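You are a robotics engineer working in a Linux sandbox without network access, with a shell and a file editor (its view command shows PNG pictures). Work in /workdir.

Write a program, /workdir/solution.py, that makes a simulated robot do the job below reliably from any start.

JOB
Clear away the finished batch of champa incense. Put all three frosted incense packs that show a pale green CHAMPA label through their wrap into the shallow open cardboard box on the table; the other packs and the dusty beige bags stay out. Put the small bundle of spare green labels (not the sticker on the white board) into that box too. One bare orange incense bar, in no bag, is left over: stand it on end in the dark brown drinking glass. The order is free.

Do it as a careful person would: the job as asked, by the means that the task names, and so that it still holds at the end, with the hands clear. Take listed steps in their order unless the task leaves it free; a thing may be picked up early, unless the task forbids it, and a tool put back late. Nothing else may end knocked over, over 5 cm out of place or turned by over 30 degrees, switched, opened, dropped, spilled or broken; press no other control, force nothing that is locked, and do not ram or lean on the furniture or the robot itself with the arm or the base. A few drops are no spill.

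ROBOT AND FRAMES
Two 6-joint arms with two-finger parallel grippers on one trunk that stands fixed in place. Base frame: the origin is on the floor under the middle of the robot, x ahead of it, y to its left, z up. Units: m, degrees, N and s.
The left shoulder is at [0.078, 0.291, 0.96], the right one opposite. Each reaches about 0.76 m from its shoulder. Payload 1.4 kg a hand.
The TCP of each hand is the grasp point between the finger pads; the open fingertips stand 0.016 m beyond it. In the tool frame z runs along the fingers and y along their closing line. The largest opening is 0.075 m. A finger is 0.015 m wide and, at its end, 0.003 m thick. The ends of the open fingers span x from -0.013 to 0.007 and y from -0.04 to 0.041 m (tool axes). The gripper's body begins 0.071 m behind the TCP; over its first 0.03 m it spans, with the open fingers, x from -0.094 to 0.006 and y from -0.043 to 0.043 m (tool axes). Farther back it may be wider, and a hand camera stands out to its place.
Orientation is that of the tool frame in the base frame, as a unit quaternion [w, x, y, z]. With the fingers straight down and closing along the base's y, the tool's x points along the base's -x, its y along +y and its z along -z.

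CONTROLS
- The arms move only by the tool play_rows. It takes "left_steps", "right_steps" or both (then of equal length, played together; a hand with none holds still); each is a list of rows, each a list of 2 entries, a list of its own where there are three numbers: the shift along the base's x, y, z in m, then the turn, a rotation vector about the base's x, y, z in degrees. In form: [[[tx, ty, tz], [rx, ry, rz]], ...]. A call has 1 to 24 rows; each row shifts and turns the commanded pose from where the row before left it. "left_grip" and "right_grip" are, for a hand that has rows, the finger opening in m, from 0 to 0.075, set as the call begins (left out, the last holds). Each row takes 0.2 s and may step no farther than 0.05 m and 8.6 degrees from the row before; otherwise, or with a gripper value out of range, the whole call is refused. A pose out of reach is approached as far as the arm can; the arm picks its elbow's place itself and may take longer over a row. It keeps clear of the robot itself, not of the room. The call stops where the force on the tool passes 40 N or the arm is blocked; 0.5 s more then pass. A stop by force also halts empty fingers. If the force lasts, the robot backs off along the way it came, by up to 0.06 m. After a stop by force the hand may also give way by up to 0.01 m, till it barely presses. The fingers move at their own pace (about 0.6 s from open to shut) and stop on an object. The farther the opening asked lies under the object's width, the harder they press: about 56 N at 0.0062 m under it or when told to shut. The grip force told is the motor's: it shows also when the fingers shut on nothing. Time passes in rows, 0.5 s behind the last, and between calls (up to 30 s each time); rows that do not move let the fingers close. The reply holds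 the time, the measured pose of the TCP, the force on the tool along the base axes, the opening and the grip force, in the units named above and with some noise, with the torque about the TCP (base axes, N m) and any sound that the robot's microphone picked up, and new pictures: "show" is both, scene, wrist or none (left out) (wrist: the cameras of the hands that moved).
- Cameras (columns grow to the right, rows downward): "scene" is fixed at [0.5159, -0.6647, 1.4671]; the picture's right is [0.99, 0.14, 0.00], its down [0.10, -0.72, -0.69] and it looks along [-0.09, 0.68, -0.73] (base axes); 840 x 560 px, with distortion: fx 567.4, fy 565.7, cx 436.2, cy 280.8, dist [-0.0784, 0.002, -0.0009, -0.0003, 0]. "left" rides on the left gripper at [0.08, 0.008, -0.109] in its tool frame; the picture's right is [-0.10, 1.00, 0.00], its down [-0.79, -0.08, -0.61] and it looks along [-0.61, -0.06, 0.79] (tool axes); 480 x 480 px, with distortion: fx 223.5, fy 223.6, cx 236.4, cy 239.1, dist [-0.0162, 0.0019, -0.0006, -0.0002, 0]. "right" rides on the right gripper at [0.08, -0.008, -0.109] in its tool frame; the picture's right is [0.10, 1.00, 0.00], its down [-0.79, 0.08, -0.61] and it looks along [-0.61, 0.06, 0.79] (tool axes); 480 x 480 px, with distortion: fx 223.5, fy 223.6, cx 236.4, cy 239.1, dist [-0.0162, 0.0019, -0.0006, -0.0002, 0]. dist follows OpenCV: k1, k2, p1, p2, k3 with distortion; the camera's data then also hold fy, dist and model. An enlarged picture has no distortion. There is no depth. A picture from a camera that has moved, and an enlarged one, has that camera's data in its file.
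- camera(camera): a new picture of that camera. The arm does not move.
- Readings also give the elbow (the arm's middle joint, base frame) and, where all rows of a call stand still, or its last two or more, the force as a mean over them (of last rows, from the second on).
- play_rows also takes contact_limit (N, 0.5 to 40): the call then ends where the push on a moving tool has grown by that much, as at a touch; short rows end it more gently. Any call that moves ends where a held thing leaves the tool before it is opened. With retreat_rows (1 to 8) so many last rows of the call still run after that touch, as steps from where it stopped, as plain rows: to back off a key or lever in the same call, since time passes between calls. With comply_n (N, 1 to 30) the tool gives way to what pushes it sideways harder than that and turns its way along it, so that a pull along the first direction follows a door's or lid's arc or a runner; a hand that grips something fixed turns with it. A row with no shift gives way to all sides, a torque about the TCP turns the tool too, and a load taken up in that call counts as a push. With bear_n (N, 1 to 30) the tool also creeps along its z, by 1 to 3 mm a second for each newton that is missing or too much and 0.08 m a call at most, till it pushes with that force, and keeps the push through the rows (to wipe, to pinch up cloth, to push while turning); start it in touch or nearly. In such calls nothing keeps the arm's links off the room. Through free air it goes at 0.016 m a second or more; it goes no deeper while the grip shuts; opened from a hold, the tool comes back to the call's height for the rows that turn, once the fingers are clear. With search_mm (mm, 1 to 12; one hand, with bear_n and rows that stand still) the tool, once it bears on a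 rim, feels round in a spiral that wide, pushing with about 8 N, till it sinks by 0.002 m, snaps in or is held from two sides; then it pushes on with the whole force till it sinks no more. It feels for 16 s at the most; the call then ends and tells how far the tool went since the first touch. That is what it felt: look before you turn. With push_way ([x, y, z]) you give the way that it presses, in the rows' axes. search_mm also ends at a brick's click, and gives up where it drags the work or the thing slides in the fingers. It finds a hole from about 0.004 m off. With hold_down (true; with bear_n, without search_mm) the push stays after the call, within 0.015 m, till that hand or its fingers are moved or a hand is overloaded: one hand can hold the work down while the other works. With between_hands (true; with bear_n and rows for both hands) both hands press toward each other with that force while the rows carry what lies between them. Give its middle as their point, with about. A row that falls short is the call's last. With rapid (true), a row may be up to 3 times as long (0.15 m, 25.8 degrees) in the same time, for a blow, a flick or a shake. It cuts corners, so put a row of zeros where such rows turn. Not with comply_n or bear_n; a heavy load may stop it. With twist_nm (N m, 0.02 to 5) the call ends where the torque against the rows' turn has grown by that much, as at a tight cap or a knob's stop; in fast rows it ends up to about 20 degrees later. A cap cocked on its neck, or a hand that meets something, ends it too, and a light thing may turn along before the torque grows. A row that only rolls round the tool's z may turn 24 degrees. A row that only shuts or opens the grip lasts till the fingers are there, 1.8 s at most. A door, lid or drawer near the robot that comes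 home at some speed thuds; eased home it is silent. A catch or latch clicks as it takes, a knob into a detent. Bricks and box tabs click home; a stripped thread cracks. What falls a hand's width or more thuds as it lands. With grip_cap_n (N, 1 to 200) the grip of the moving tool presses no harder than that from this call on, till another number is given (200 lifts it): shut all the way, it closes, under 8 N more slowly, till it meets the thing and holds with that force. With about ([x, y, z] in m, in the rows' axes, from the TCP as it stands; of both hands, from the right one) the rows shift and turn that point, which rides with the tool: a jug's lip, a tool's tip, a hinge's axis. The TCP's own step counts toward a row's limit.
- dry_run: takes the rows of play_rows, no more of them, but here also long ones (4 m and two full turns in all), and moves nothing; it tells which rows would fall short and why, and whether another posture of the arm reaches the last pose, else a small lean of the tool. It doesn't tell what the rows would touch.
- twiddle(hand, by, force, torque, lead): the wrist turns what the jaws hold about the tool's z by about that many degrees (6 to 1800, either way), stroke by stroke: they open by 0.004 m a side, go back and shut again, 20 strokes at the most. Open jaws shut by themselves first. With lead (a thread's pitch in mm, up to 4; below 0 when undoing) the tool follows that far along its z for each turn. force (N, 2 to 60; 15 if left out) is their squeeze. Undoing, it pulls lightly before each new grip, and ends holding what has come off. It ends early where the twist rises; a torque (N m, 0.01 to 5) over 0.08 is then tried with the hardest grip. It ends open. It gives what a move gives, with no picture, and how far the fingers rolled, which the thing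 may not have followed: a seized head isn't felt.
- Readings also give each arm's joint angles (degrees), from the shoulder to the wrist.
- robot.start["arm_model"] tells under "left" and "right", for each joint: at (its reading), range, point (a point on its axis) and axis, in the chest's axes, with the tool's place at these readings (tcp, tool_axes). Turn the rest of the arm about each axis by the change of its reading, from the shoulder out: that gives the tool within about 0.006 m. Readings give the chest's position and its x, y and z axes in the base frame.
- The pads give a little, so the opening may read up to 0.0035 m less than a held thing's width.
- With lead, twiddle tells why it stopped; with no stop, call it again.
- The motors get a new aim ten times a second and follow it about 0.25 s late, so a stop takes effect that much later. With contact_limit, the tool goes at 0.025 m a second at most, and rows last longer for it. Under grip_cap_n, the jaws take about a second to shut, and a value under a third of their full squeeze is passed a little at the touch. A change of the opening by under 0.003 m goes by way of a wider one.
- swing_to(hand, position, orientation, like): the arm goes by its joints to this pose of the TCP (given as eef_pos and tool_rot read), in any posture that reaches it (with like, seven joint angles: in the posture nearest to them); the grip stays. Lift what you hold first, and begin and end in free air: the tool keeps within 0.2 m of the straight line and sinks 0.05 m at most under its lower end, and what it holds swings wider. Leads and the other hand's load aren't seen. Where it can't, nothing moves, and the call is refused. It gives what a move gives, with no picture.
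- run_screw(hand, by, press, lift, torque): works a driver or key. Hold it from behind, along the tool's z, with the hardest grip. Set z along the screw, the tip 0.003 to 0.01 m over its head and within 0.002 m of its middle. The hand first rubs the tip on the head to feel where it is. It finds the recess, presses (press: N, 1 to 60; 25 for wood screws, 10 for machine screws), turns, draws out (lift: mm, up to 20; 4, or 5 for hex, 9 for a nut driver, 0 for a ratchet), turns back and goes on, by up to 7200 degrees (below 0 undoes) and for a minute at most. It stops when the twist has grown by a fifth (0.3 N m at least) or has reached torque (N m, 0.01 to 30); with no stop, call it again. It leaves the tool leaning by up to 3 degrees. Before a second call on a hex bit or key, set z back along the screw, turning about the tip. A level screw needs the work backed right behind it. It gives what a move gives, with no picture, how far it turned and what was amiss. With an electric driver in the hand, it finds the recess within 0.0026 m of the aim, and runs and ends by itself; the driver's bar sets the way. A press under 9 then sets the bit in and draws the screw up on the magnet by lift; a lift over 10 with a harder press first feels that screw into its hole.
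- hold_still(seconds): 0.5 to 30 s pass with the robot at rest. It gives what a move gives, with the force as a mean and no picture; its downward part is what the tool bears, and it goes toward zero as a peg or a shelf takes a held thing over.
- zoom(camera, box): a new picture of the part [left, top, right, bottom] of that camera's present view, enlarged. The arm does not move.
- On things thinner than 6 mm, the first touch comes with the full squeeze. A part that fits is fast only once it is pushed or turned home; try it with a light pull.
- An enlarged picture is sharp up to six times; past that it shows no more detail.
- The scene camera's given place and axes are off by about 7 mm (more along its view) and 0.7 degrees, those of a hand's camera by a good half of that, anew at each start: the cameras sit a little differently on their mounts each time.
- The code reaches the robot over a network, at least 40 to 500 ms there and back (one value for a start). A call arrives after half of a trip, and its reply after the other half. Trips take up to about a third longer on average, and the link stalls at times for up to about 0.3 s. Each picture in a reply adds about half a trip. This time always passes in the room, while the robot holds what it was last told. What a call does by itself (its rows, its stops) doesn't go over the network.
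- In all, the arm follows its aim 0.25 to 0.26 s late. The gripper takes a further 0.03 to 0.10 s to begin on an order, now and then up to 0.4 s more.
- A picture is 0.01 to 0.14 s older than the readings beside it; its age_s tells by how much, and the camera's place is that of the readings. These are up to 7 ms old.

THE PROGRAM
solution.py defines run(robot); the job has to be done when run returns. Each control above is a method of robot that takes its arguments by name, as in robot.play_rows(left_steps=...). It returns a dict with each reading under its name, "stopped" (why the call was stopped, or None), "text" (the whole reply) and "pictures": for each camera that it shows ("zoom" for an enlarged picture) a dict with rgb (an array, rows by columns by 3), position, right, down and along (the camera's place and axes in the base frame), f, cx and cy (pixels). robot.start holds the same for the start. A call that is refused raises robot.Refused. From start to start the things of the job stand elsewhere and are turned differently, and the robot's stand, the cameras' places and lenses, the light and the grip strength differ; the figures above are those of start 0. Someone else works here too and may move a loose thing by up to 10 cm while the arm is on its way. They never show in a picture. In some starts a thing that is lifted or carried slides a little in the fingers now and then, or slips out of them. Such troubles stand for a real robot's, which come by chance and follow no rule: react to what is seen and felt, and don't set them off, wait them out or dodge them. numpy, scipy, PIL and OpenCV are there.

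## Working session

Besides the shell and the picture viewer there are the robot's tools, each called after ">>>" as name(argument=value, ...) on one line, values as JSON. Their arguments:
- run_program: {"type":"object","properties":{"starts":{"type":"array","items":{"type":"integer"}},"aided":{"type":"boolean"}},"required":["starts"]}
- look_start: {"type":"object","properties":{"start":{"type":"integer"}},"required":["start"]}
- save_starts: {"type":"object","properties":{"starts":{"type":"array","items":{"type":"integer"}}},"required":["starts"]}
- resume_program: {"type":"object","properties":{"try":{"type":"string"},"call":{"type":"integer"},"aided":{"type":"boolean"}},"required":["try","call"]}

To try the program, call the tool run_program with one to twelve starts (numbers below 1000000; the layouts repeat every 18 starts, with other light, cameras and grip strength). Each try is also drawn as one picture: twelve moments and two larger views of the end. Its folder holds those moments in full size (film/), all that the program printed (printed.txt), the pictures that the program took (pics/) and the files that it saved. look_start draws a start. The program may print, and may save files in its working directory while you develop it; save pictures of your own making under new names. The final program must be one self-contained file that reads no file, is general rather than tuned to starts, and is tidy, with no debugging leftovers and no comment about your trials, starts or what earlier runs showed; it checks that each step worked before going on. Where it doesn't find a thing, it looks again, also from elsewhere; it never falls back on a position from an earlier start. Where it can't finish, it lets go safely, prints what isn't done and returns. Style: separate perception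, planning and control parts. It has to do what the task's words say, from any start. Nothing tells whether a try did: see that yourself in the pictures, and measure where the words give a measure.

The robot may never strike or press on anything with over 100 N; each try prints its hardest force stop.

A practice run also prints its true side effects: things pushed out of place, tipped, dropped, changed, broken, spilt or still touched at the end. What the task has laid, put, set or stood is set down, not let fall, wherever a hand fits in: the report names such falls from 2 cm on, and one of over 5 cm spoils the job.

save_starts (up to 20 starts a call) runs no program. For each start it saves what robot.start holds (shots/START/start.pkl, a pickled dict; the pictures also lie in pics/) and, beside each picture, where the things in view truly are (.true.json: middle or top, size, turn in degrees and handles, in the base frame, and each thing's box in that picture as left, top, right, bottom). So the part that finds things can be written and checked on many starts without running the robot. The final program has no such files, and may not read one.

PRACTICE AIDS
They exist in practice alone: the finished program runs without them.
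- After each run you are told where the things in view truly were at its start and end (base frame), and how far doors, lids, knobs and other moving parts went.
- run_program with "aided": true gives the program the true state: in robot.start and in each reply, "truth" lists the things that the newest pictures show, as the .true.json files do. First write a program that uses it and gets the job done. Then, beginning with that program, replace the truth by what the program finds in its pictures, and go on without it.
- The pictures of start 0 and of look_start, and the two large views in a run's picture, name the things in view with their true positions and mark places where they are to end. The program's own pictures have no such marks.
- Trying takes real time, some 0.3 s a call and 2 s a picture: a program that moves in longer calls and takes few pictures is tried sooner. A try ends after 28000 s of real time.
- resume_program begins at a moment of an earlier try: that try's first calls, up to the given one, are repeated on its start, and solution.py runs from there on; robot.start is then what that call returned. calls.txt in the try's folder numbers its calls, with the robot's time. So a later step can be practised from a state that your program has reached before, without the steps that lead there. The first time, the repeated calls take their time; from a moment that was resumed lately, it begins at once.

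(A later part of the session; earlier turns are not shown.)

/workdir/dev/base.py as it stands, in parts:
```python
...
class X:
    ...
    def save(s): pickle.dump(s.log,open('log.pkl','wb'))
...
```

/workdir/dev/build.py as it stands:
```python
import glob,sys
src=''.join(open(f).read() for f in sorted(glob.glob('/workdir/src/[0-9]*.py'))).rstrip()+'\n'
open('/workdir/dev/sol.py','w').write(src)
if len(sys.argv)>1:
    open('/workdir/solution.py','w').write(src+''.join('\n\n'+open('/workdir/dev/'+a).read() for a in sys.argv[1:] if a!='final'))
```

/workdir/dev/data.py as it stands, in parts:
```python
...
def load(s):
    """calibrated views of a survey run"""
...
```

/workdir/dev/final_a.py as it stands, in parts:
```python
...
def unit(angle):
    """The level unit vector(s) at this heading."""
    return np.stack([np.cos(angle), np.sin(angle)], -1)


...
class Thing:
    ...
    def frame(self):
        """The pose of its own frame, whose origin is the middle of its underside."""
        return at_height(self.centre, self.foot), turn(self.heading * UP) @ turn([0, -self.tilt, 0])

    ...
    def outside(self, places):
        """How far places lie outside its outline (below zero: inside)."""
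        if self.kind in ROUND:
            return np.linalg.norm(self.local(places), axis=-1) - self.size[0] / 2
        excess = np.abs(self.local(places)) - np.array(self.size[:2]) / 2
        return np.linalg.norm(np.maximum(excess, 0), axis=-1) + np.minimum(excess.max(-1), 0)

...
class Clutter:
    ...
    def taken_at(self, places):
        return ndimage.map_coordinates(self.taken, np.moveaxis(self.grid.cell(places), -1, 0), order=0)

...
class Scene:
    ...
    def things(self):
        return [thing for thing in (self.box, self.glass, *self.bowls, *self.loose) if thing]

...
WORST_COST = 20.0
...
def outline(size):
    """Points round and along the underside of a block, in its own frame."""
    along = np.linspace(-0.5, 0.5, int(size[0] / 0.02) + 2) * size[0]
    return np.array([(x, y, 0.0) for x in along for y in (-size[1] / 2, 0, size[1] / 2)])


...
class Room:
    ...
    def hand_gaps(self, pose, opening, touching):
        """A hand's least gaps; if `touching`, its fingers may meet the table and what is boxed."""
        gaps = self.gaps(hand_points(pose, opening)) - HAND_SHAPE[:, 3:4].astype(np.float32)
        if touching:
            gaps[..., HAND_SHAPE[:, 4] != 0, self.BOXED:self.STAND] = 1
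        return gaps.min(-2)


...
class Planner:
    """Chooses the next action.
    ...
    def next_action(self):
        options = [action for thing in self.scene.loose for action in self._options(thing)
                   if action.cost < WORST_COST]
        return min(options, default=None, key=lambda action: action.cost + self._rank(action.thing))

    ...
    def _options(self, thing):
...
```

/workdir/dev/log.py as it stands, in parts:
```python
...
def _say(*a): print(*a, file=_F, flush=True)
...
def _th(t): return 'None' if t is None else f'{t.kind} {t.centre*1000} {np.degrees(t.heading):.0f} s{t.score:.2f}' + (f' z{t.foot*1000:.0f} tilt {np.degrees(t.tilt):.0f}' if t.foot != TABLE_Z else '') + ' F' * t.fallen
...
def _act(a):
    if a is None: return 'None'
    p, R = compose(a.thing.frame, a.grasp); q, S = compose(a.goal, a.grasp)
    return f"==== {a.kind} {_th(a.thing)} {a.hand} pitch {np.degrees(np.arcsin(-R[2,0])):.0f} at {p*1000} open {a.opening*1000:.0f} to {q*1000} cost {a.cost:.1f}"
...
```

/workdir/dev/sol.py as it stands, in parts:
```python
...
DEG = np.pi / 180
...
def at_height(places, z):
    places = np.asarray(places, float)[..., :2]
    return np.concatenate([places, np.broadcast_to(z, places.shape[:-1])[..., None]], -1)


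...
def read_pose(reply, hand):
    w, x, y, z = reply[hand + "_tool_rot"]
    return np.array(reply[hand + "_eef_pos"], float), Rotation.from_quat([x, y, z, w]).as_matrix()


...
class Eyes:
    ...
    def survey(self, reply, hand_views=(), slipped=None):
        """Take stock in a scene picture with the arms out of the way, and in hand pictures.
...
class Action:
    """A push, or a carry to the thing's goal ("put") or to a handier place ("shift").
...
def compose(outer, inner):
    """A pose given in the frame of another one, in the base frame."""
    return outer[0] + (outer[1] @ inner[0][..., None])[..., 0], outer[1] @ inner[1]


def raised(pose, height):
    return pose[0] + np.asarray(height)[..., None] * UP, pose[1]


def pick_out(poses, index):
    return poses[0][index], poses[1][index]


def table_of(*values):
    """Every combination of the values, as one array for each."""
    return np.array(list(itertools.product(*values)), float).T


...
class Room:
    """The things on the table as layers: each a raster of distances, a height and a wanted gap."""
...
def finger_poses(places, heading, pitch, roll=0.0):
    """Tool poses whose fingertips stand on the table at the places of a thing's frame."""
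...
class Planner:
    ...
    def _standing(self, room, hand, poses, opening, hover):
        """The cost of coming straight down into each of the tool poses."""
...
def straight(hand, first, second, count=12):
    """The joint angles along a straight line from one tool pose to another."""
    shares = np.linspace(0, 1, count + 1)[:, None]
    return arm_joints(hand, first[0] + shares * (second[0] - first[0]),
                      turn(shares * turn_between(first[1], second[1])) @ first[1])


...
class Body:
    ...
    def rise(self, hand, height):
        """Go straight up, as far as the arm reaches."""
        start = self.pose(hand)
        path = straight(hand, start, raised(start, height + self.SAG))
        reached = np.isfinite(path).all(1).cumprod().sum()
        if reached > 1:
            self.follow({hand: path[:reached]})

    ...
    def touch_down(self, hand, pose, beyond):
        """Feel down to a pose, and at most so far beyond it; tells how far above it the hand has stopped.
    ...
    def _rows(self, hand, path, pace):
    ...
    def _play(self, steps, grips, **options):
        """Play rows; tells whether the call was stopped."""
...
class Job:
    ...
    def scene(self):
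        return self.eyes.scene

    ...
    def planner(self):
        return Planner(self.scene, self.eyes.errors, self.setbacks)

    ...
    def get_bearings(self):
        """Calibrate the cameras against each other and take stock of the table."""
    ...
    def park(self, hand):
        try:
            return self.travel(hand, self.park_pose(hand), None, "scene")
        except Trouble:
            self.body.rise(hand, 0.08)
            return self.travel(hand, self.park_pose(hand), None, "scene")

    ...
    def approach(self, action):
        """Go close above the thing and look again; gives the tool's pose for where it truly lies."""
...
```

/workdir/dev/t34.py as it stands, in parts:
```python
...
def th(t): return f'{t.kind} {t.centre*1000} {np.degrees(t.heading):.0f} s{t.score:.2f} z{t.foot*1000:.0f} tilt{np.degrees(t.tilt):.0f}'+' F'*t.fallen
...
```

View /workdir/pics/v.png

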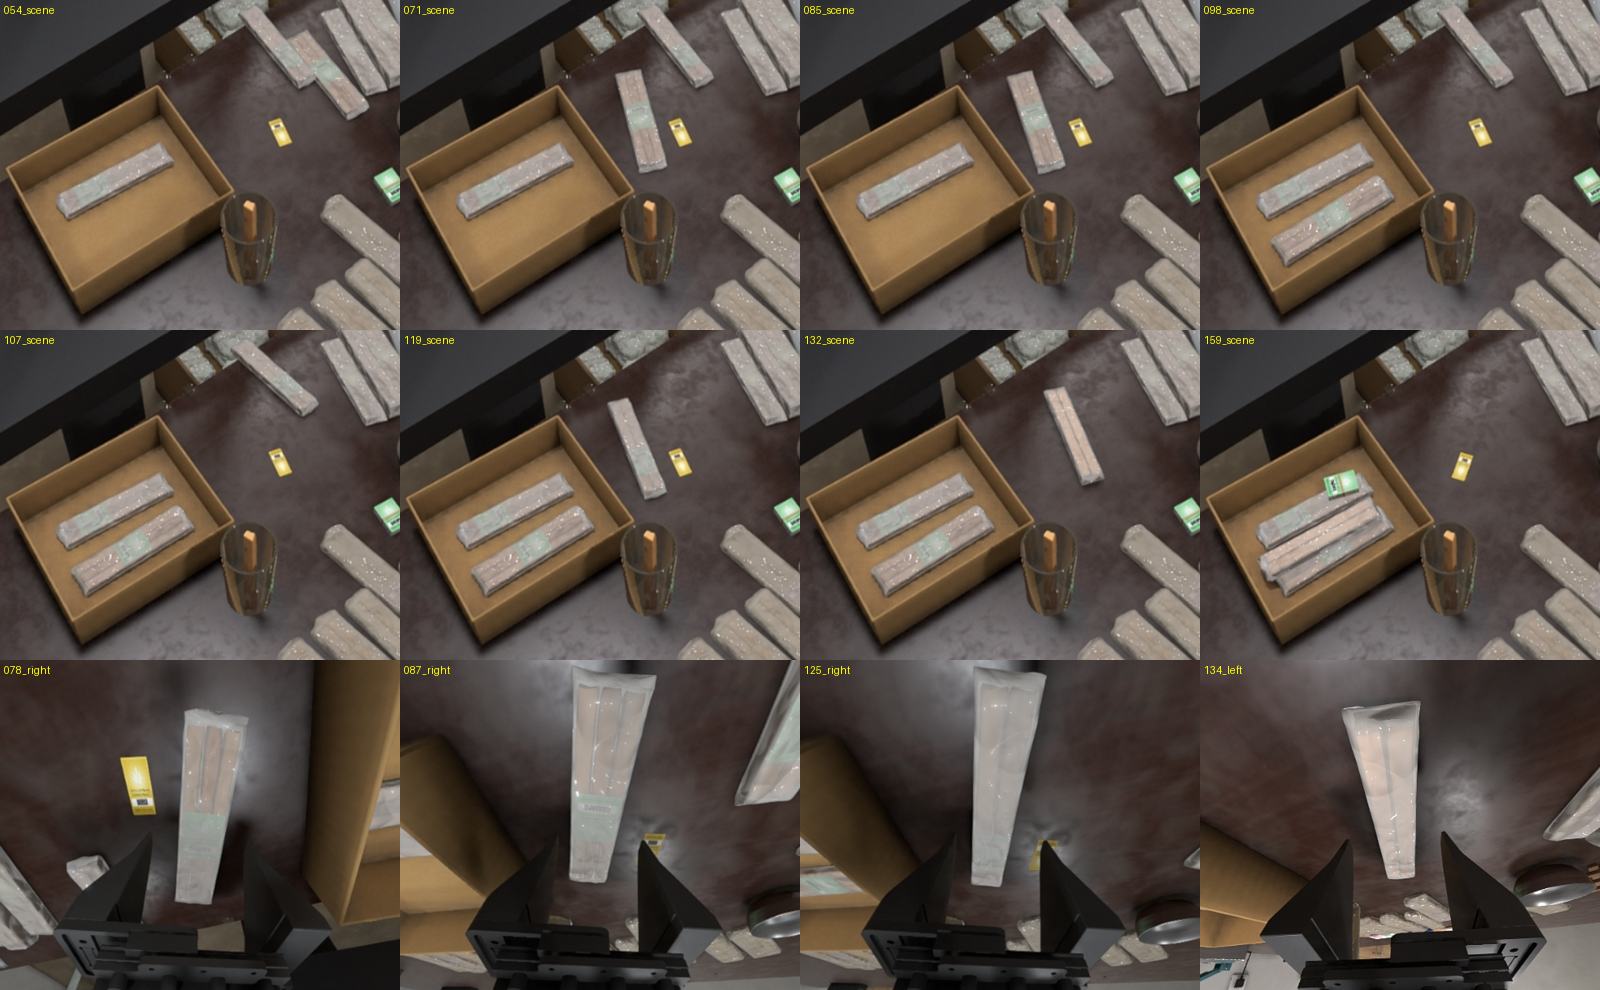

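```bash
cd /workdir/runs/015_start110; ls pics | grep png | tr '\n' ' '; echo; cat printed.txt; tail -22 calls.txt | tr '\n' ';'; echo; cd ../015_start112; sed -n 116,128p calls.txt | tr '\n' ';'; cd ../015_start107;  ls pics | grep png | tr '\n' ' '
```

```text
000_left.png 000_right.png 000_scene.png 001_left.png 001_right.png 002_left.png 002_right.png 003_scene.png 004_zoom.png 006_zoom.png 007_zoom.png 008_zoom.png 009_zoom.png 010_left.png 010_scene.png 011_left.png 011_scene.png 018_left.png 018_scene.png 019_zoom.png 020_scene.png 021_zoom.png 030_scene.png 031_zoom.png 032_right.png 032_scene.png 033_right.png 033_scene.png 041_scene.png 042_right.png 042_scene.png 043_right.png 043_scene.png 049_right.png 049_scene.png 055_scene.png 056_left.png 056_scene.png 057_left.png 057_scene.png 062_scene.png 063_zoom.png 064_zoom.png 065_zoom.png 066_zoom.png 067_left.png 067_scene.png 068_left.png 068_scene.png 073_left.png 073_scene.png 078_scene.png 079_zoom.png 080_zoom.png 081_zoom.png 082_zoom.png 083_right.png 083_scene.png 084_right.png 084_scene.png 089_right.png 089_scene.png 094_scene.png 095_left.png 095_scene.png 096_left.png 096_scene.png 101_left.png 101_scene.png 107_scene.png 108_left.png 108_scene.png 109_left.png 109_scene.png 114_left.png 114_scene.png 119_scene.png 
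Another try is needed: it has slipped from the fingers.
90 275.7 s play_rows;91 277.8 s play_rows;92 279.3 s play_rows;93 283.8 s play_rows;94 286.4 s play_rows;95 287.8 s play_rows;96 294.2 s play_rows;97 295.5 s play_rows;98 297.2 s play_rows;99 302.0 s play_rows;100 308.0 s play_rows;101 310.5 s play_rows;102 312.3 s play_rows;103 314.7 s play_rows;104 316.1 s play_rows;105 317.7 s play_rows;106 322.1 s play_rows;107 324.8 s play_rows;108 329.9 s play_rows;109 331.5 s play_rows;110 333.3 s play_rows;111 338.8 s play_rows;
116 291.9 s zoom;117 299.8 s play_rows;118 302.0 s play_rows;119 303.3 s play_rows;120 305.7 s play_rows;121 306.9 s play_rows;122 308.1 s play_rows;123 308.9 s play_rows;124 309.9 s play_rows;125 314.1 s play_rows;126 322.9 s play_rows;127 325.2 s play_rows;128 326.7 s play_rows;000_left.png 000_right.png 000_scene.png 001_left.png 001_right.png 002_left.png 002_right.png 003_scene.png 004_zoom.png 006_zoom.png 007_zoom.png 008_right.png 008_scene.png 009_right.png 009_scene.png 017_right.png 017_scene.png 018_zoom.png 019_scene.png 020_zoom.png 027_scene.png 028_zoom.png 029_left.png 029_scene.png 030_left.png 030_scene.png 037_scene.png 038_zoom.png 039_zoom.png 040_zoom.png 041_zoom.png 042_right.png 042_scene.png 043_right.png 043_scene.png 054_scene.png 055_zoom.png 056_zoom.png 057_zoom.png 058_left.png 058_scene.png 059_left.png 059_scene.png 066_left.png 066_scene.png 074_scene.png 075_zoom.png 076_zoom.png 077_zoom.png 078_right.png 078_scene.png 079_right.png 079_scene.png 086_scene.png 087_right.png 087_scene.png 088_right.png 088_scene.png 090_scene.png 091_zoom.png 092_zoom.png 093_zoom.png 094_zoom.png 095_right.png 095_scene.png 096_right.png 096_scene.png 101_right.png 101_scene.png 106_scene.png 107_right.png 107_scene.png 108_right.png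 108_scene.png 114_right.png 114_scene.png 119_scene.png 120_left.png 120_scene.png 121_left.png 121_scene.png 127_left.png 127_scene.png 134_scene.png 135_zoom.png 136_zoom.png 137_zoom.png 138_zoom.png 139_right.png 139_scene.png 140_right.png 140_scene.png 146_right.png 146_scene.png 152_scene.png 153_left.png 153_scene.png 154_left.png 154_scene.png 162_scene.png 163_left.png 163_scene.png 164_left.png 164_scene.png 170_left.png 170_scene.png 178_scene.png 179_zoom.png 180_right.png 180_scene.png 181_right.png 181_scene.png 186_right.png 186_scene.png 191_scene.png 
```

View /workdir/runs/015_start110/film.png

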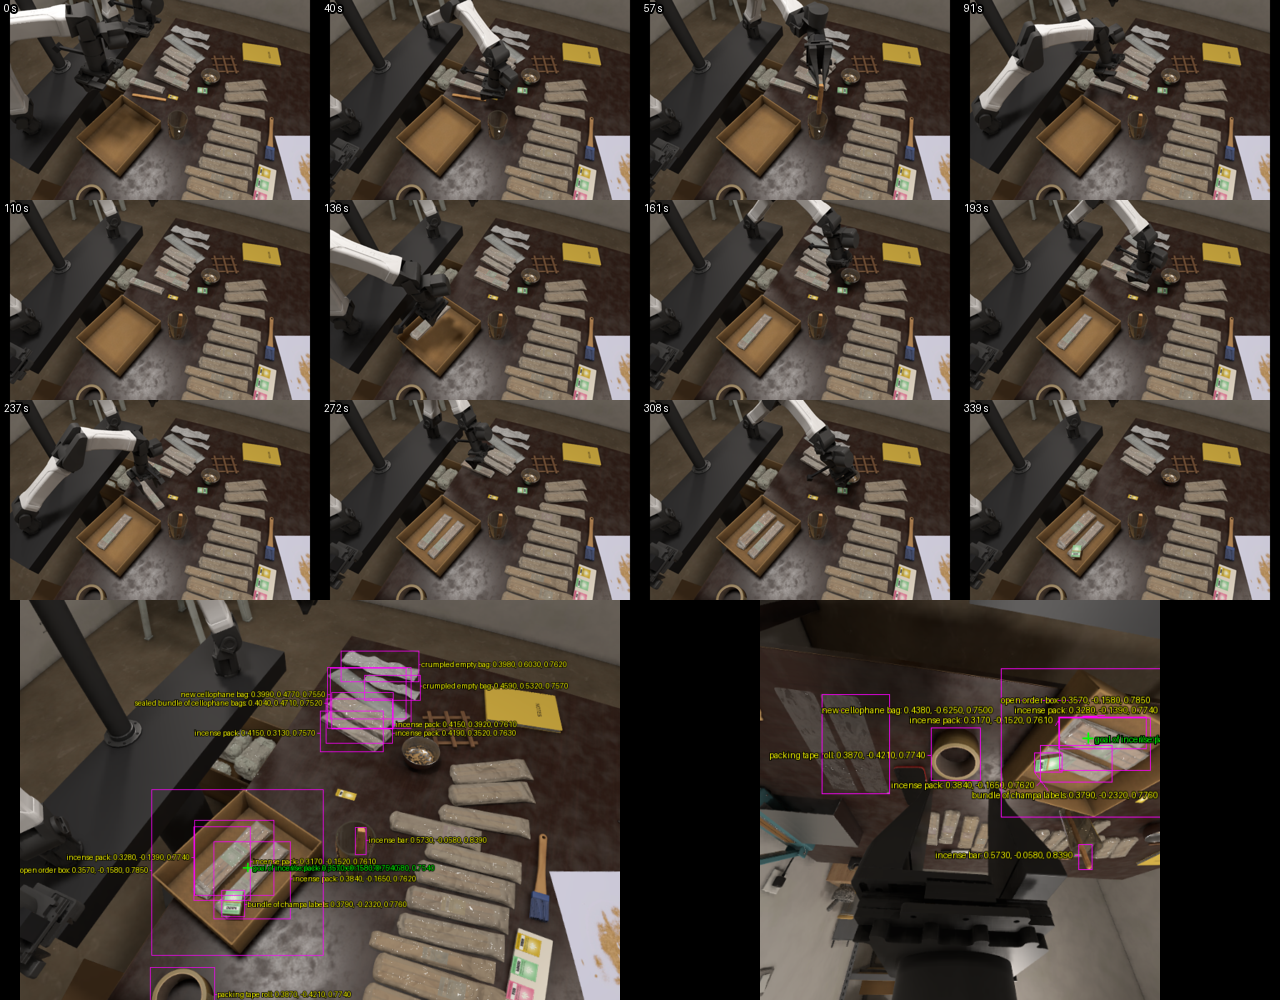

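```bash
cd /workdir/runs; cat > /workdir/dev/mont.py <<'EOF'
# montage of the survey (parked) scene pictures of a run
import sys,glob,os
from PIL import Image, ImageDraw
import numpy as np
rows=[]
for run in sys.argv[1:]:
    d=f'/workdir/runs/{run}/pics'; ns=sorted(glob.glob(d+'/*_scene.png'))
    keep=[n for n in ns if not os.path.exists(n.replace('scene','left')) and not os.path.exists(n.replace('scene','right'))]
    a=np.array(Image.open(keep[0]).convert('RGB')).astype(int); b=np.array(Image.open(keep[-1]).convert('RGB')).astype(int)
    import cv2
    m=cv2.morphologyEx((np.abs(a-b).max(2)>60).astype(np.uint8),cv2.MORPH_OPEN,np.ones((5,5))); m[:130]=0
    ys,xs=np.nonzero(m); cx,cy=np.median(xs),np.median(ys)
    ims=[]
    for n in keep:
        t=Image.open(n).crop((cx-230,cy-150,cx+230,cy+150)).resize((322,210),Image.LANCZOS); ImageDraw.Draw(t).text((3,3),run[4:]+' '+os.path.basename(n)[:3],fill='yellow'); ims.append(t)
    rows+= [ims[i:i+5] for i in range(0,len(ims),5)]
im=Image.new('RGB',(322*5,210*len(rows)))
for r,row in enumerate(rows):
    for c,t in enumerate(row): im.paste(t,(322*c,210*r))
im.save('/workdir/pics/v.png')
EOF
python /workdir/dev/mont.py 015_start104 015_start105; for s in 104 105; do ls 015_start$s/pics | grep png | grep -v zoom | tr '\n' ' ' | sed 's/.png//g; s/_scene/s/g; s/_left/L/g; s/_right/R/g'; echo; done
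```

```text
000L 000R 000s 001L 001R 002L 002R 003s 009L 009s 010L 010s 016L 016s 018s 025s 027L 027s 028L 028s 035s 040L 040s 041L 041s 047L 047s 057s 063L 063s 064L 064s 069L 069s 074s 080R 080s 081R 081s 087R 087s 092s 093L 093s 094L 094s 099L 099s 105s 106L 106s 107L 107s 113L 113s 118s 121R 121s 122R 122s 124s 127R 127s 128R 128s 134R 134s 140s 
000L 000R 000s 001L 001R 002L 002R 003s 008L 008s 009L 009s 016L 016s 023s 025R 025s 026R 026s 032R 032s 034s 042s 044L 044s 045L 045s 051s 056R 056s 057R 057s 063R 063s 069s 073L 073s 074L 074s 080L 080s 085s 088R 088s 089R 089s 094R 094s 099s 100L 100s 101L 101s 106L 106s 111s 114R 114s 115R 115s 117s 120R 120s 121R 121s 126R 126s 131s 132L 132s 133L 133s 140s 141L 141s 142L 142s 149L 149s 154s 
```

View /workdir/pics/v.png

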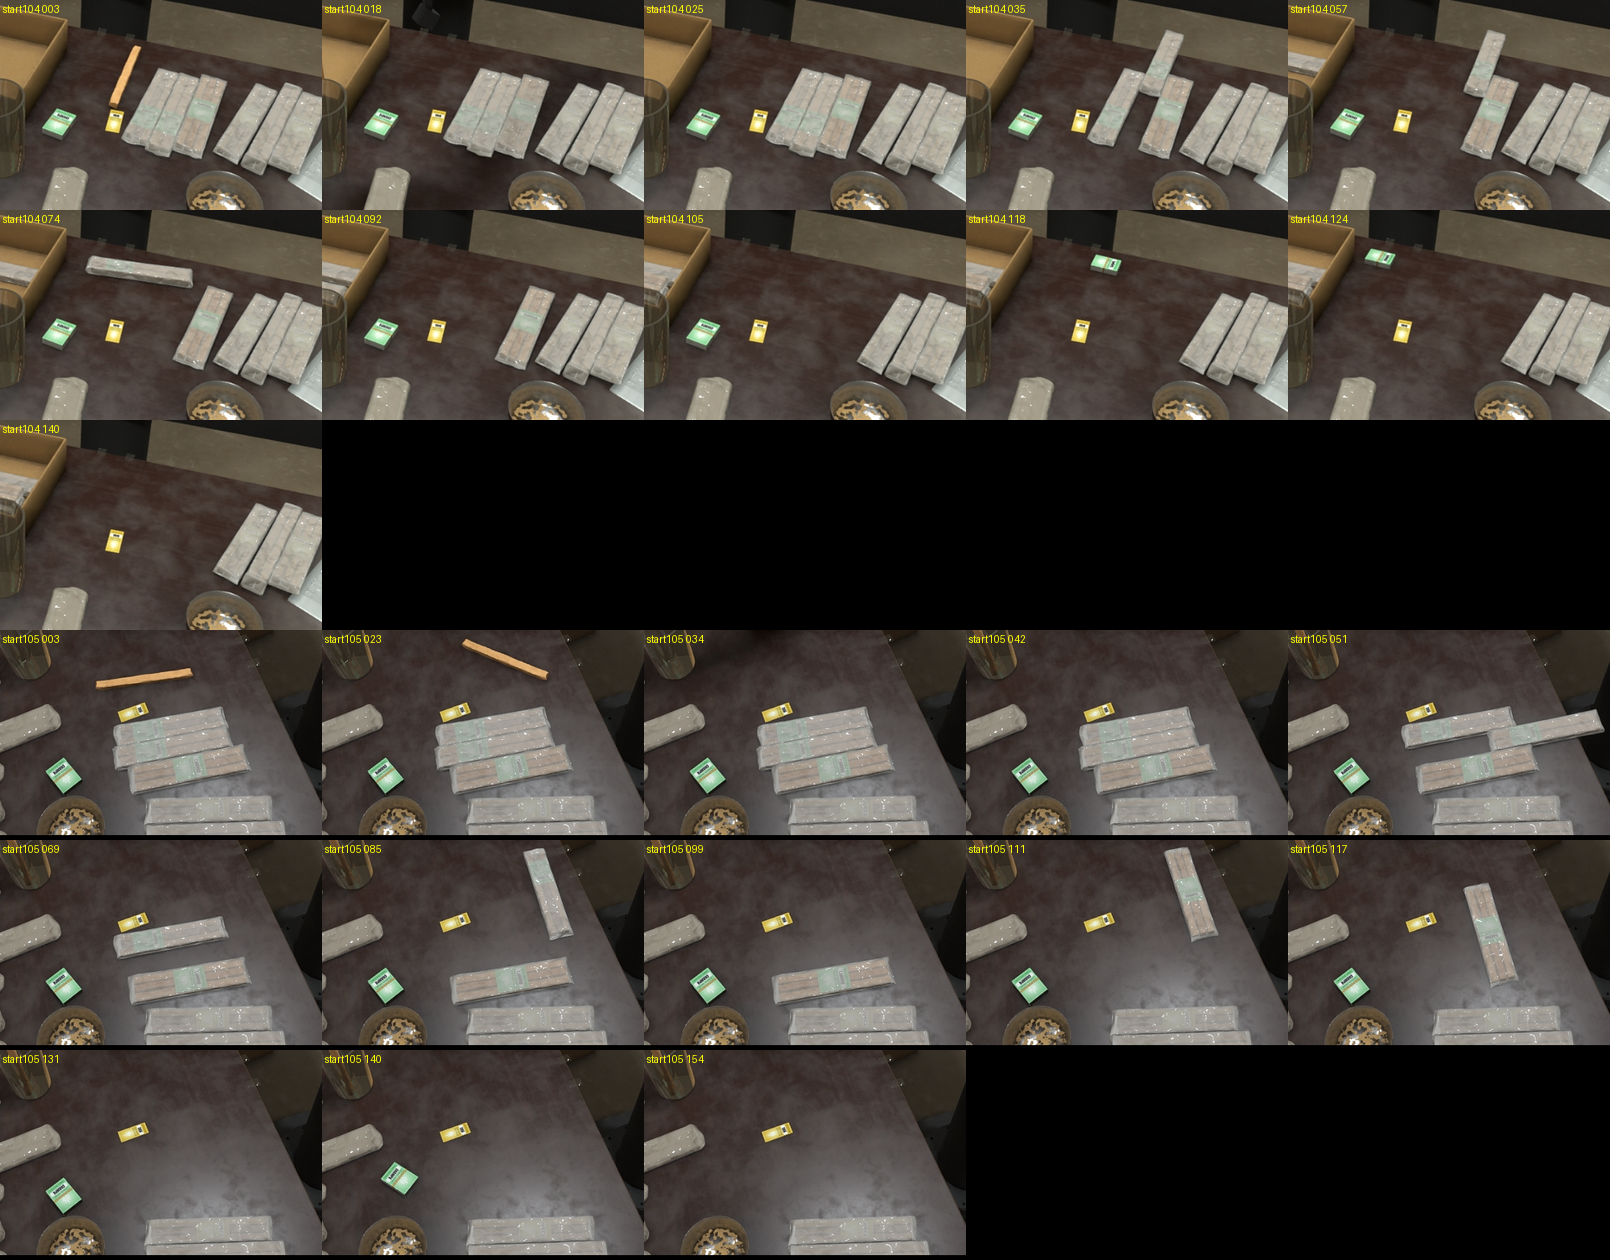

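```bash
cd /workdir/dev; cat t36.py; echo ------; cat t37.py; echo -----; cat t34.py | head -60; ls; ls ../shots | tr '\n' ' '
```

```text
"""ideal plans on recorded first surveys; scenes cached"""
import sys,os,pickle,glob,time
from sol import *
from replay import *
from t34 import setup,th
def scene_of(run):
    fn=f'/tmp/sc_{run}.pkl'
    if not os.path.exists(fn):
        r,e,n0=setup(load_run(run)); s=e.scene; s.loose=[replace(t,view=None) for t in s.loose]; pickle.dump((s,e.errors),open(fn,'wb'))
    return pickle.load(open(fn,'rb'))
def plan(run):
    s,err=scene_of(run); s.misses=[]; out=[]; tot=0
    for _ in range(14):
        a=Planner(s,err,[]).next_action()
        if a is None: break
        s.loose.remove(a.thing); p,R=a.goal; t=replace(a.thing,centre=p[:2],heading=np.arctan2(R[1,0],R[0,0]),foot=p[2])
        if a.kind!='put': s.loose.append(t)
        elif t.kind=='bar': s.bar_stands=True
        else: s.boxed.append(t)
        out.append(f'{a.kind}-{t.kind[:2]}{a.hand[0].upper()} {a.cost:.1f}'+(f'@{(t.corners()[:,0].min()-s.edge)*1000:.0f}' if a.kind!='put' else ''))
    return f'{run[-2:]} L{int(run[9:])%18:2d} e{s.edge:.2f} left{len(s.loose)} '+' '.join(out)
if __name__=='__main__':
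    from multiprocessing import Pool
    runs={}
    for d in sorted(glob.glob('/workdir/runs/01[0-3]_*')): runs[int(d.split('start')[1])%18]=os.path.basename(d)
    for line in Pool(2).imap(plan,[runs[k] for k in sorted(runs)]): print(line,flush=True)
------
"""ideal plans on mixed layouts"""
from t36 import *
import t36
S=[]
for fn in sorted(glob.glob('/tmp/sc_*.pkl')):
    s,err=pickle.load(open(fn,'rb')); packs=sorted((t for t in s.loose if t.kind=='pack'),key=lambda t:t.centre[1])
    S.append((fn,s,np.array([round(s.edge/0.05)*0.05, round((packs[-1].centre[1]-0.205)/0.05)*0.05])))
def make(seed):
    r=np.random.default_rng(seed); fn,_,o=S[r.integers(len(S))]; s,err=pickle.load(open(fn,'rb'))
    def one(kind,turn):
        _,b,ob=S[r.integers(len(S))]; t=[t for t in b.things() if t.kind==kind][0]
        return replace(t,centre=t.centre-ob+o+r.normal(0,0.012,2),heading=t.heading+r.normal(0,turn))
    while True:
        box,glass,bar,bun=one('box',0.2),one('glass',0),one('bar',0.15),one('bundle',2); packs=[t for t in s.loose if t.kind=='pack']
        pts=lambda t:np.vstack([t.corners(),t.spine()])
        if box.outside(glass.centre)>0.06 and min(x.outside(pts(bar)).min() for x in [box,glass,bun]+packs)>0.02 and min(x.outside(pts(bun)).min() for x in [box,glass]+packs+s.bowls)>0.012 and not s.clutter.taken_at(np.vstack([pts(bun),pts(bar)])).any() and bar.corners()[:,0].min()>s.edge: break
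    s.box,s.glass,s.loose=box,glass,packs+[bar,bun]
    return s,err
if __name__=='__main__':
    for seed in range(int(sys.argv[1]),int(sys.argv[2])):
        t36.scene_of=lambda run:make(seed)
        s,_=make(seed); print(seed,plan('xxx_start00')[7:],'|',th(s.loose[-1])[:26],flush=True)
-----
"""the survey after each slip of a run, against the truth"""
import sys,time
from sol import *
import sol
from replay import *
np.set_printoptions(precision=0,suppress=True,linewidth=200)
def th(t): return f'{t.kind} {t.centre*1000} {np.degrees(t.heading):.0f} s{t.score:.2f} z{t.foot*1000:.0f} tilt{np.degrees(t.tilt):.0f}'+' F'*t.fallen
class Stub(Replay): pass
def parked(rep): return 'scene' in rep.get('pictures',{}) and all(abs(rep[h+'_eef_pos'][1])>0.4 for h in HANDS)
def setup(log):
    r=Stub(log); e=Eyes(r); n0=next(n for n,(_,k,rep) in enumerate(log) if n and parked(rep)); r.n=n0
    views=[e.view(log[n][2],h) for n in range(n0) for h in HANDS]
    e.calibrate(log[n0][2],views); e.survey(log[n0][2],views[::-1]); return r,e,n0
if __name__=='__main__':
    log=load_run(sys.argv[1]); r,e,n0=setup(log); a,b=int(sys.argv[2]),int(sys.argv[3]); xy=np.array(eval(sys.argv[4]))/1000
    e.scene.loose=[]; r.n=a; e.survey(log[a][2]); print([th(t) for t in e.scene.loose])
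    t=min(e.scene.loose,key=lambda t:np.linalg.norm(t.centre-xy)); e.scene.loose.remove(t); e.scene.dropped[t.kind]=t
    before=e.overview; r.n=b; t0=time.time(); e.survey(log[b][2],slipped=t); print(time.time()-t0,[th(t) for t in e.scene.loose])
    cv2.imwrite('/workdir/pics/v.png',np.hstack([arrivals(before,e.overview,t).pixels[...,:3],paleness(e.overview).pixels[...,:3]]))
    e.scene.loose=[x for x in e.scene.loose if not x.fallen]
    print([th(x) for x in e._find_fallen(t,e.overview,paleness(e.overview),e.scene.unexplained,0.3)])
base.py
build.py
data.py
e1.py
e2.py
e3.py
e60.py
ed.py
fake.py
final_a.py
firsts.py
hand.py
kin0.py
log.py
mont.py
probe.py
rep.py
replay.py
short.py
slip.py
sol.py
solution_008.py
src_008
src_012
t1.py
t10.py
t11.py
t12.py
t13.py
t14.py
t15.py
t16.py
t17.py
t18.py
t2.py
t20.py
t21.py
t22.py
t22h.py
t23.py
t24.py
t25.py
t26.py
t27.py
t28.py
t29.py
t3.py
t30.py
t31.py
t32.py
t33.py
t34.py
t35.py
t36.py
t37.py
t38.py
t4.py
t5.py
t6.py
t7.py
t8.py
t9.py
tr.py
truepose.py
v1.py
v2.py
v3.py
v4.py
v5.py
vis.py
0 1 10 11 12 13 14 15 16 17 2 3 4 5 6 7 8 9 
```

```bash
cd /workdir/dev; cat > exp_drag.py <<'EOF'
# practice only: drags things by their tops
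def _work2(job):
    job.get_bearings()
    for kind, shift, spin, bear, opening in [('bundle', (-0.06, -0.02), 0, 4, 0.008), ('bundle', (-0.03, -0.05), 30, 4, 0.014), ('bundle', (0.05, 0.02), 0, 2, 0.008),
                              ('bar', (-0.06, 0.0), -20, 3, 0.008), ('pack', (-0.08, -0.01), 10, 4, 0.014)]:
        thing = min((t for t in job.scene.loose if t.kind == kind), key=lambda t: t.centre[1])
        pl = job.planner(); room = Room(job.scene, thing); hand = 'left'
        heading, pitch = table_of(np.arange(0, 360, 15) * DEG, np.arange(0, 46, 5) * DEG)
        fingers = raised(finger_poses(np.zeros((len(pitch), 2)), heading, pitch), thing.size[2])
        end = replace(thing, centre=thing.centre + shift, heading=thing.heading + spin * DEG)
        cost = np.maximum(*(pl._standing(room, hand, compose(t.frame, fingers), opening, 0.07) for t in (thing, end))) + pitch ** 2
        a = Action('drag', thing, hand, pick_out(fingers, cost.argmin()), 0.0, opening, end.frame, cost.min(), 0.07)
        _say(_act(a), 'want', _th(end))
        pose = job.approach(a); b = job.body
        h = b.touch_down(hand, pose, 0.012)
        start = b.pose(hand); goal = compose(a.goal, a.grasp)
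        rows = b._rows(hand, straight(hand, start, (at_height(goal[0], start[0][2]), goal[1])), 0.3)
        b._play({hand: rows + [b.STILL]}, {}, bear_n=bear, push_way=[0, 0, -1], show='scene')
        _say(b.reply['text'][:900]); _say('aim', b.aims[hand][0] * 1000, 'at', b.pose(hand)[0] * 1000, 'goal', goal[0] * 1000)
        b.aims[hand] = read_pose(b.reply, hand)
        b.rise(hand, 0.07)
        job.scene.loose.remove(thing)
        job.eyes.survey(job.park(hand))
_work = _work2
EOF
python build.py log.py exp_drag.py
```

```text
(no output)
```

>>> run_program(starts=[113], aided=true)

```text
start 113: the program ran to its end; ended at 65 s after 24 calls; force stops 0; side effects: none; picture: runs/016_start113/film.png
truly, at the start (base frame, m): incense bar middle [0.47, 0.02, 0.755], turned -90.0 degrees; tumbler top [0.656, -0.073, 0.754], turned -81.0 degrees; incense pack middle [0.478, 0.115, 0.757], turned -96.0 degrees; order box top [0.47, -0.169, 0.754], turned 9.0 degrees; incense pack middle [0.486, 0.151, 0.758], turned -97.0 degrees; bundle of champa labels middle [0.691, 0.136, 0.755], turned -24.0 degrees; incense pack middle [0.472, 0.192, 0.757], turned -97.0 degrees; incense pack middle [0.465, 0.263, 0.757], turned -107.0 degrees; open order box middle [0.47, -0.169, 0.785], turned 9.0 degrees; incense pack middle [0.469, 0.302, 0.763], turned -106.0 degrees; incense pack middle [0.465, 0.342, 0.761], turned -106.0 degrees; label slip middle [0.529, 0.065, 0.751]; sealed bundle of cellophane bags middle [0.454, 0.421, 0.752]; new cellophane bag middle [0.449, 0.427, 0.755]; small steel bowl middle [0.66, 0.238, 0.77], turned -90.0 degrees
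truly, at the end (base frame, m): incense bar middle [0.47, 0.02, 0.755], turned -90.0 degrees; tumbler top [0.656, -0.073, 0.754], turned -81.0 degrees; incense pack middle [0.478, 0.115, 0.757], turned -96.0 degrees; order box top [0.47, -0.169, 0.754], turned 9.0 degrees; incense pack middle [0.486, 0.151, 0.758], turned -97.0 degrees; bundle of champa labels middle [0.681, 0.135, 0.755], turned -16.0 degrees; incense pack middle [0.472, 0.192, 0.757], turned -97.0 degrees; packing tape roll middle [0.437, -0.471, 0.774], turned -90.0 degrees; new cellophane bag middle [0.449, 0.427, 0.755]; sealed bundle of cellophane bags middle [0.454, 0.421, 0.752]; crumpled empty bag middle [0.448, 0.552, 0.762]; incense pack middle [0.465, 0.342, 0.761], turned -106.0 degrees; incense pack middle [0.469, 0.302, 0.763], turned -106.0 degrees; crumpled empty bag middle [0.509, 0.482, 0.757]; incense pack middle [0.465, 0.263, 0.757], turned -107.0 degrees; open order box middle [0.47, -0.169, 0.785], turned 9.0 degrees
solution.py:1397: RuntimeWarning: invalid value encountered in cast
  cells = np.clip(np.rint(self.GRID.cell(points)).astype(int), 0, np.array(self.GRID.shape) - 1)
The job cannot go on: a pose is out of reach.
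Not done: bar.
Not done: pack.
Not done: bundle.
```

```bash
cd /workdir; cut -c1-1000 runs/016_start113/trace.txt
```

```text
   #1 left rows 6 wall 13/13 t 1.9 p [428. 158. 945.] F [-5.  2. -1.] w 0.0749  
   #2 left rows 7 wall 14/27 t 4.2 p [460. 341. 948.] F [ 5. -0.  1.] w 0.0749  
   #3 left rows 14 wall 30/58 t 7.9 p [ 243.  444. 1000.] F [2. 1. 2.] w 0.0749  
calibrate edge 0.297 [[0.6, 0.4, -0.2, 1.6, 1.0, -1.5], [0.1, 0.3, 0.6, 0.2, -0.2, 2.8]]
find_holders box [ 466. -161.] -81 s0.62 glass [648. -68.] 0 s0.81
survey box [ 466. -161.] -81 s0.62 | glass [648. -68.] 0 s0.81 | bowl [ 425. -462.] 0 s0.90 | bowl [655. 238.] 0 s0.75 | pack [476. 120.] -7 s0.93 | pack [482. 157.] -6 s0.83 | pack [471. 198.] -6 s0.80 | bar [465.  26.] -1 s0.89 | bundle [683. 141.] 67 s0.89
==== drag bundle [683. 141.] 67 s0.89 left pitch 45 at [675. 142. 775.] open 8 to [615. 122. 775.] cost 0.6 want bundle [623. 121.] 67 s0.89
   #8 left rows 16 wall 37/126 t 28.2 p [680. 143. 857.] F [-8.  3. -0.] w 0.0084  
locate n 26 shift [-4.  3. -4.] own [-0.1, -0.1, 0.5, 0.8, 0.3, 0.5]
find_holders box [ 466. -161.] -81 s0.62 glass [648. -68.] 0 s0.81
   #9 left rows 3 wall 8/135 t 30.4 p [690. 140. 827.] F [ 1. -1.  2.] w 0.0084  
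confirm bundle [684. 140.] 67 s0.89 | wrist: bundle [688. 139.] 67 s0.74 like 0.85 0.92
   #10 left rows 2 wall 3/138 t 31.9 p [688. 140. 820.] F [-8.  3.  1.] w 0.0084  
   #11 left rows 4 wall 23/161 t 34.5 p [690. 139. 786.] F [-4.  1. -0.] w 0.0084 stopped in row 4 (left hand): the force on the tool changed by as much as was asked; the c 
touch_down height -0.5 off [ 2. -0. -1.]
   #12 left rows 6 wall 20/181 t 36.4 p [633. 123. 774.] F [ 5. -0. -1.] w 0.0083  
clock: 36.4
left_eef_pos: [0.6334, 0.1228, 0.774]
left_tool_rot: [0.412, 0.048, 0.909, -0.04]
left_force: [5.1, -0.4, -1.3]
left_wrist_torque: [-0.04, -0.04, -0.08]
left_grip_width: 0.0083
left_grasp_force: 0.1
left_joint angles: [18.6, 56.4, 0.0, 81.2, -6.1, 97.6, 9.2]
left_elbow: [0.2858, 0.2228, 1.1061]
right_eef_pos: [0.2422, -0.4396, 0.9997]
right_tool_rot: [0.124, 0.002, 0.992, -0.001]
right_force: [0.0, 0.5, 0.3]
right_wrist_torque: [0.0, 0.0, -0.03]
right_grip_width: 0.075
right_grasp_force: 0.0
right_joint angles: [-37.2, -12.1, 0.0, 109.9, 70.6, 81.5, -36.1]
right_elbow: [0.0334, -0.2778, 1.218]
left joints allow a turn about the tool's z of: [130.0, -110.0]
chest position: [0.0, 0.0001, 0.9599]
chest axes: [[1.0, 0.0, 0.0001], [0.0, 1.0, 0.0], [-0.0001, 0.0, 1.0]]
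aim [626. 118. 785.] at [623. 126. 763.] goal [615. 122. 775.]
   #13 left rows 3 wall 9/190 t 37.8 p [622. 123. 836.] F [-1.  0. -2.] w 0.0082  
   #14 left rows 15 wall 36/226 t 42.0 p [240. 441. 995.] F [2. 1. 1.] w 0.0082  
find_holders box [ 466. -161.] -81 s0.62 glass [648. -68.] 0 s0.81
survey box [ 466. -161.] -81 s0.62 | glass [648. -68.] 0 s0.81 | bowl [ 425. -462.] 0 s0.90 | bowl [656. 238.] 0 s0.74 | pack [476. 120.] -7 s0.93 | pack [482. 157.] -6 s0.83 | pack [471. 198.] -6 s0.80 | bar [465.  26.] -1 s0.89 | bundle [673. 140.] 75 s0.90
==== drag bundle [673. 140.] 75 s0.90 left pitch 45 at [665. 142. 775.] open 14 to [635.  88. 775.] cost 0.7 want bundle [643.  90.] 105 s0.90
   #16 left rows 16 wall 35/263 t 47.3 p [658. 137. 854.] F [-7.  3.  0.] w 0.0144  
locate n 32 shift [-3.  2.  1.] own [-0.1, -0.4, 0.2, 1.0, 0.1, -0.6]
find_holders box [ 466. -161.] -81 s0.62 glass [648. -68.] 0 s0.81
   #17 left rows 4 wall 8/272 t 49.6 p [665. 134. 816.] F [-2.  1.  2.] w 0.0144  
confirm bundle [674. 139.] 75 s0.90 | wrist: bundle [681. 137.] 75 s0.71 like 0.80 0.90
   #18 left rows 2 wall 5/277 t 51.1 p [665. 135. 803.] F [-0. -0.  2.] w 0.0144  
   #19 left rows 4 wall 7/284 t 52.4 p [670. 134. 799.] F [ 3. -1. -1.] w 0.0144 stopped in row 2 (left hand): the force on the tool changed by as much as was asked; the c 
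   #20 left rows 5 wall 19/303 t 54.8 p [690. 139. 785.] F [-4.  2.  2.] w 0.0144  
touch_down height 0.8 off [12.  1.  1.]
   #21 left rows 14 wall 38/340 t 58.3 p [663.  88. 773.] F [-6.  4.  3.] w 0.0145  
clock: 58.3
left_eef_pos: [0.6629, 0.0882, 0.7726]
left_tool_rot: [0.429, -0.153, 0.89, 0.014]
left_force: [-6.5, 4.4, 3.1]
left_wrist_torque: [0.0, -0.03, -0.07]
left_grip_width: 0.0145
left_grasp_force: 0.7
left_joint angles: [24.3, 68.1, 0.0, 57.7, 9.4, 117.1, 32.5]
left_elbow: [0.3009, 0.1917, 1.0579]
right_eef_pos: [0.2422, -0.4396, 0.9997]
right_tool_rot: [0.124, 0.002, 0.992, -0.001]
right_force: [0.8, 0.3, 0.3]
right_wrist_torque: [0.03, 0.0, -0.02]
right_grip_width: 0.075
right_grasp_force: 0.2
right_joint angles: [-37.2, -12.1, 0.0, 109.9, 70.6, 81.5, -36.1]
right_elbow: [0.0334, -0.2778, 1.218]
left joints allow a turn about the tool's z of: [150.0, -80.0]
chest position: [0.0001, 0.0001, 0.9599]
chest axes: [[1.0, 0.0, 0.0], [0.0, 1.0, 0.0], [0.0, 0.0, 1.0]]
aim [647.  83. 782.] at [651.  93. 765.] goal [635.  88. 775.]
   #22 left rows 3 wall 7/347 t 59.7 p [642.  90. 814.] F [-0.  1. -4.] w 0.0144  
   #23 left rows 17 wall 36/383 t 64.2 p [236. 440. 980.] F [ 2. -0.  2.] w 0.0144  
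find_holders box [ 466. -161.] -81 s0.61 glass [648. -68.] 0 s0.80
survey box [ 466. -161.] -81 s0.61 | glass [648. -68.] 0 s0.80 | bowl [ 425. -462.] 0 s0.90 | bowl [656. 238.] 0 s0.74 | pack [476. 120.] -7 s0.93 | pack [482. 157.] -6 s0.83 | pack [471. 198.] -6 s0.80 | bar [465.  26.] -1 s0.89 | bundle [672. 140.] 75 s0.89
==== drag bundle [672. 140.] 75 s0.89 left pitch -0 at [672. 138. 777.] open 8 to [722. 158. 777.] cost inf want bundle [722. 160.] 75 s0.89
Traceback (most recent call last):
  File "solution.py", line 2147, in _w
    try: _work(job)
         ~~~~~^^^^^
  File "solution.py", line 2166, in _work2
    pose = job.approach(a); b = job.body
  File "solution.py", line 1952, in approach
    reply = self.travel(hand, raised(pose, action.hover), action.opening, "both")
  File "solution.py", line 1906, in travel
    return self.body.follow({hand: route}, {hand: opening} if opening else {}, show)
           ~~~~~~~~~~~~~~~~^^^^^^^^^^^^^^^^^^^^^^^^^^^^^^^^^^^^^^^^^^^^^^^^^^^^^^^^^
  File "solution.py", line 1730, in follow
    rows = {hand: self._rows(hand, path, pace) for hand, path in paths.items()}
                  ~~~~~~~~~~^^^^^^^^^^^^^^^^^^
  File "solution.py", line 1780, in _rows
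    raise Trouble("a pose is out of reach")
<run_path>.Trouble: a pose is out of reach
```

```bash
cd /workdir/dev; python build.py; cp final_a.py ../solution.py; ls /tmp/sc_*.pkl | wc -l; cat > t39.py <<'EOF'
"""states along the ideal plans, cached; then random displacements of the thing about to be fetched"""
from t36 import *
import copy
def states(fn):
    out=fn.replace('/sc_','/st_')
    if not os.path.exists(out):
        s,err=pickle.load(open(fn,'rb')); s.misses=[]; L=[]
        for _ in range(14):
            a=Planner(s,err,[]).next_action()
            if a is None: break
            L.append((copy.deepcopy(s),err,s.loose.index(a.thing)))
            s.loose.remove(a.thing); p,R=a.goal; t=replace(a.thing,centre=p[:2],heading=np.arctan2(R[1,0],R[0,0]),foot=p[2])
            if a.kind!='put': s.loose.append(t)
            elif t.kind=='bar': s.bar_stands=True
            else: s.boxed.append(t)
        pickle.dump(L,open(out,'wb'))
    return out
FILES=sorted(glob.glob('/tmp/sc_*.pkl'))
def pts(t): return (t.frame[0]+outline(t.size)@t.frame[1].T)[:,:2]
def case(seed,kind):
    r=np.random.default_rng(seed)
    while True:
        L=pickle.load(open(states(FILES[r.integers(len(FILES))]),'rb'))
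        L=[x for x in L if x[0].loose[x[2]].kind==kind]; s,err,k=L[r.integers(len(L))]; t=s.loose[k]
        for _ in range(30):
            m=replace(t,centre=t.centre+r.uniform(0.04,0.1)*unit(r.uniform(0,6.283)))
            if min(o.outside(pts(m)).min() for o in s.things() if o is not t)>0.008 and not s.clutter.taken_at(pts(m)).any() and m.centre[0]>s.edge+0.025 and pts(m)[:,0].min()>s.edge-0.03:
                s.loose[k]=m; return s,err,m
def gaps(s,a):
    room=Room(s,a.thing); g=room.hand_gaps(compose(a.thing.frame,a.grasp),a.opening,True)*1000
    return f'flat{g[0]:.0f} clut{g[1]:.0f} bowl{g[2]:.0f} box{g[3]:.0f} glass{g[4]:.0f}', min(g[2]-8,g[3]-8,g[4]-18)
def one(arg):
    s,err,t=case(*arg); t0=time.time(); out=''; first=t; worst=99
    for _ in range(5):
        o=[a for a in Planner(s,err,[])._options(t) if a.cost<WORST_COST]
        if not o: out+=' NONE'; worst=-99; break
        a=min(o,key=lambda a:a.cost); g,w=gaps(s,a); worst=min(worst,w); out+=f' {a.kind}{a.hand[0].upper()} {a.cost:.1f}'+(f' [{g}]' if w<0 or a.cost>8 else '')
        if a.kind=='put' or (a.kind=='shift'): break
        s.loose.remove(t); p,R=a.goal; t=replace(t,centre=p[:2],heading=np.arctan2(R[1,0],R[0,0])); s.loose.append(t)
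    return worst,f'{arg[0]} {th(first)[:24]} {out} ({time.time()-t0:.0f}s)',a.cost if o else 99
if __name__=='__main__':
    from multiprocessing import Pool
    P=Pool(2); P.map(states,FILES)
    for kind in sys.argv[2:]:
        R=P.map(one,[(i,kind) for i in range(int(sys.argv[1]))],1)
        print(kind,'bad',sum(w<0 for w,_,_ in R),'of',len(R),'pushes',sum('push' in l for _,l,_ in R),'cost pct',np.percentile([c for _,_,c in R],[50,75,90,97]))
        for w,l,c in R:
            if w<0 or c>9: print('  ',l,flush=True)
EOF
timeout 3000 python t39.py 80 bundle bar pack
```

```text
18
bundle bad 6 of 80 pushes 0 cost pct [ 2.  3.  5. 65.]
   13 bundle [729. 173.] -75 s  NONE (1s)
   20 bundle [728. 194.] -75 s  NONE (1s)
   30 bundle [625. 148.] 19 s0  putL 5.7 [flat942 clut11 bowl5 box193 glass178] (2s)
   53 bundle [732. 143.] -68 s  NONE (1s)
   54 bundle [674. 177.] 71 s0  putL 5.9 [flat943 clut6 bowl5 box278 glass172] (2s)
   58 bundle [604. 192.] 86 s0  putL 3.9 [flat945 clut37 bowl6 box222 glass95] (2s)
bar bad 0 of 80 pushes 0 cost pct [3. 3. 3. 5.]
pack bad 0 of 80 pushes 0 cost pct [2. 2. 2. 4.]
```

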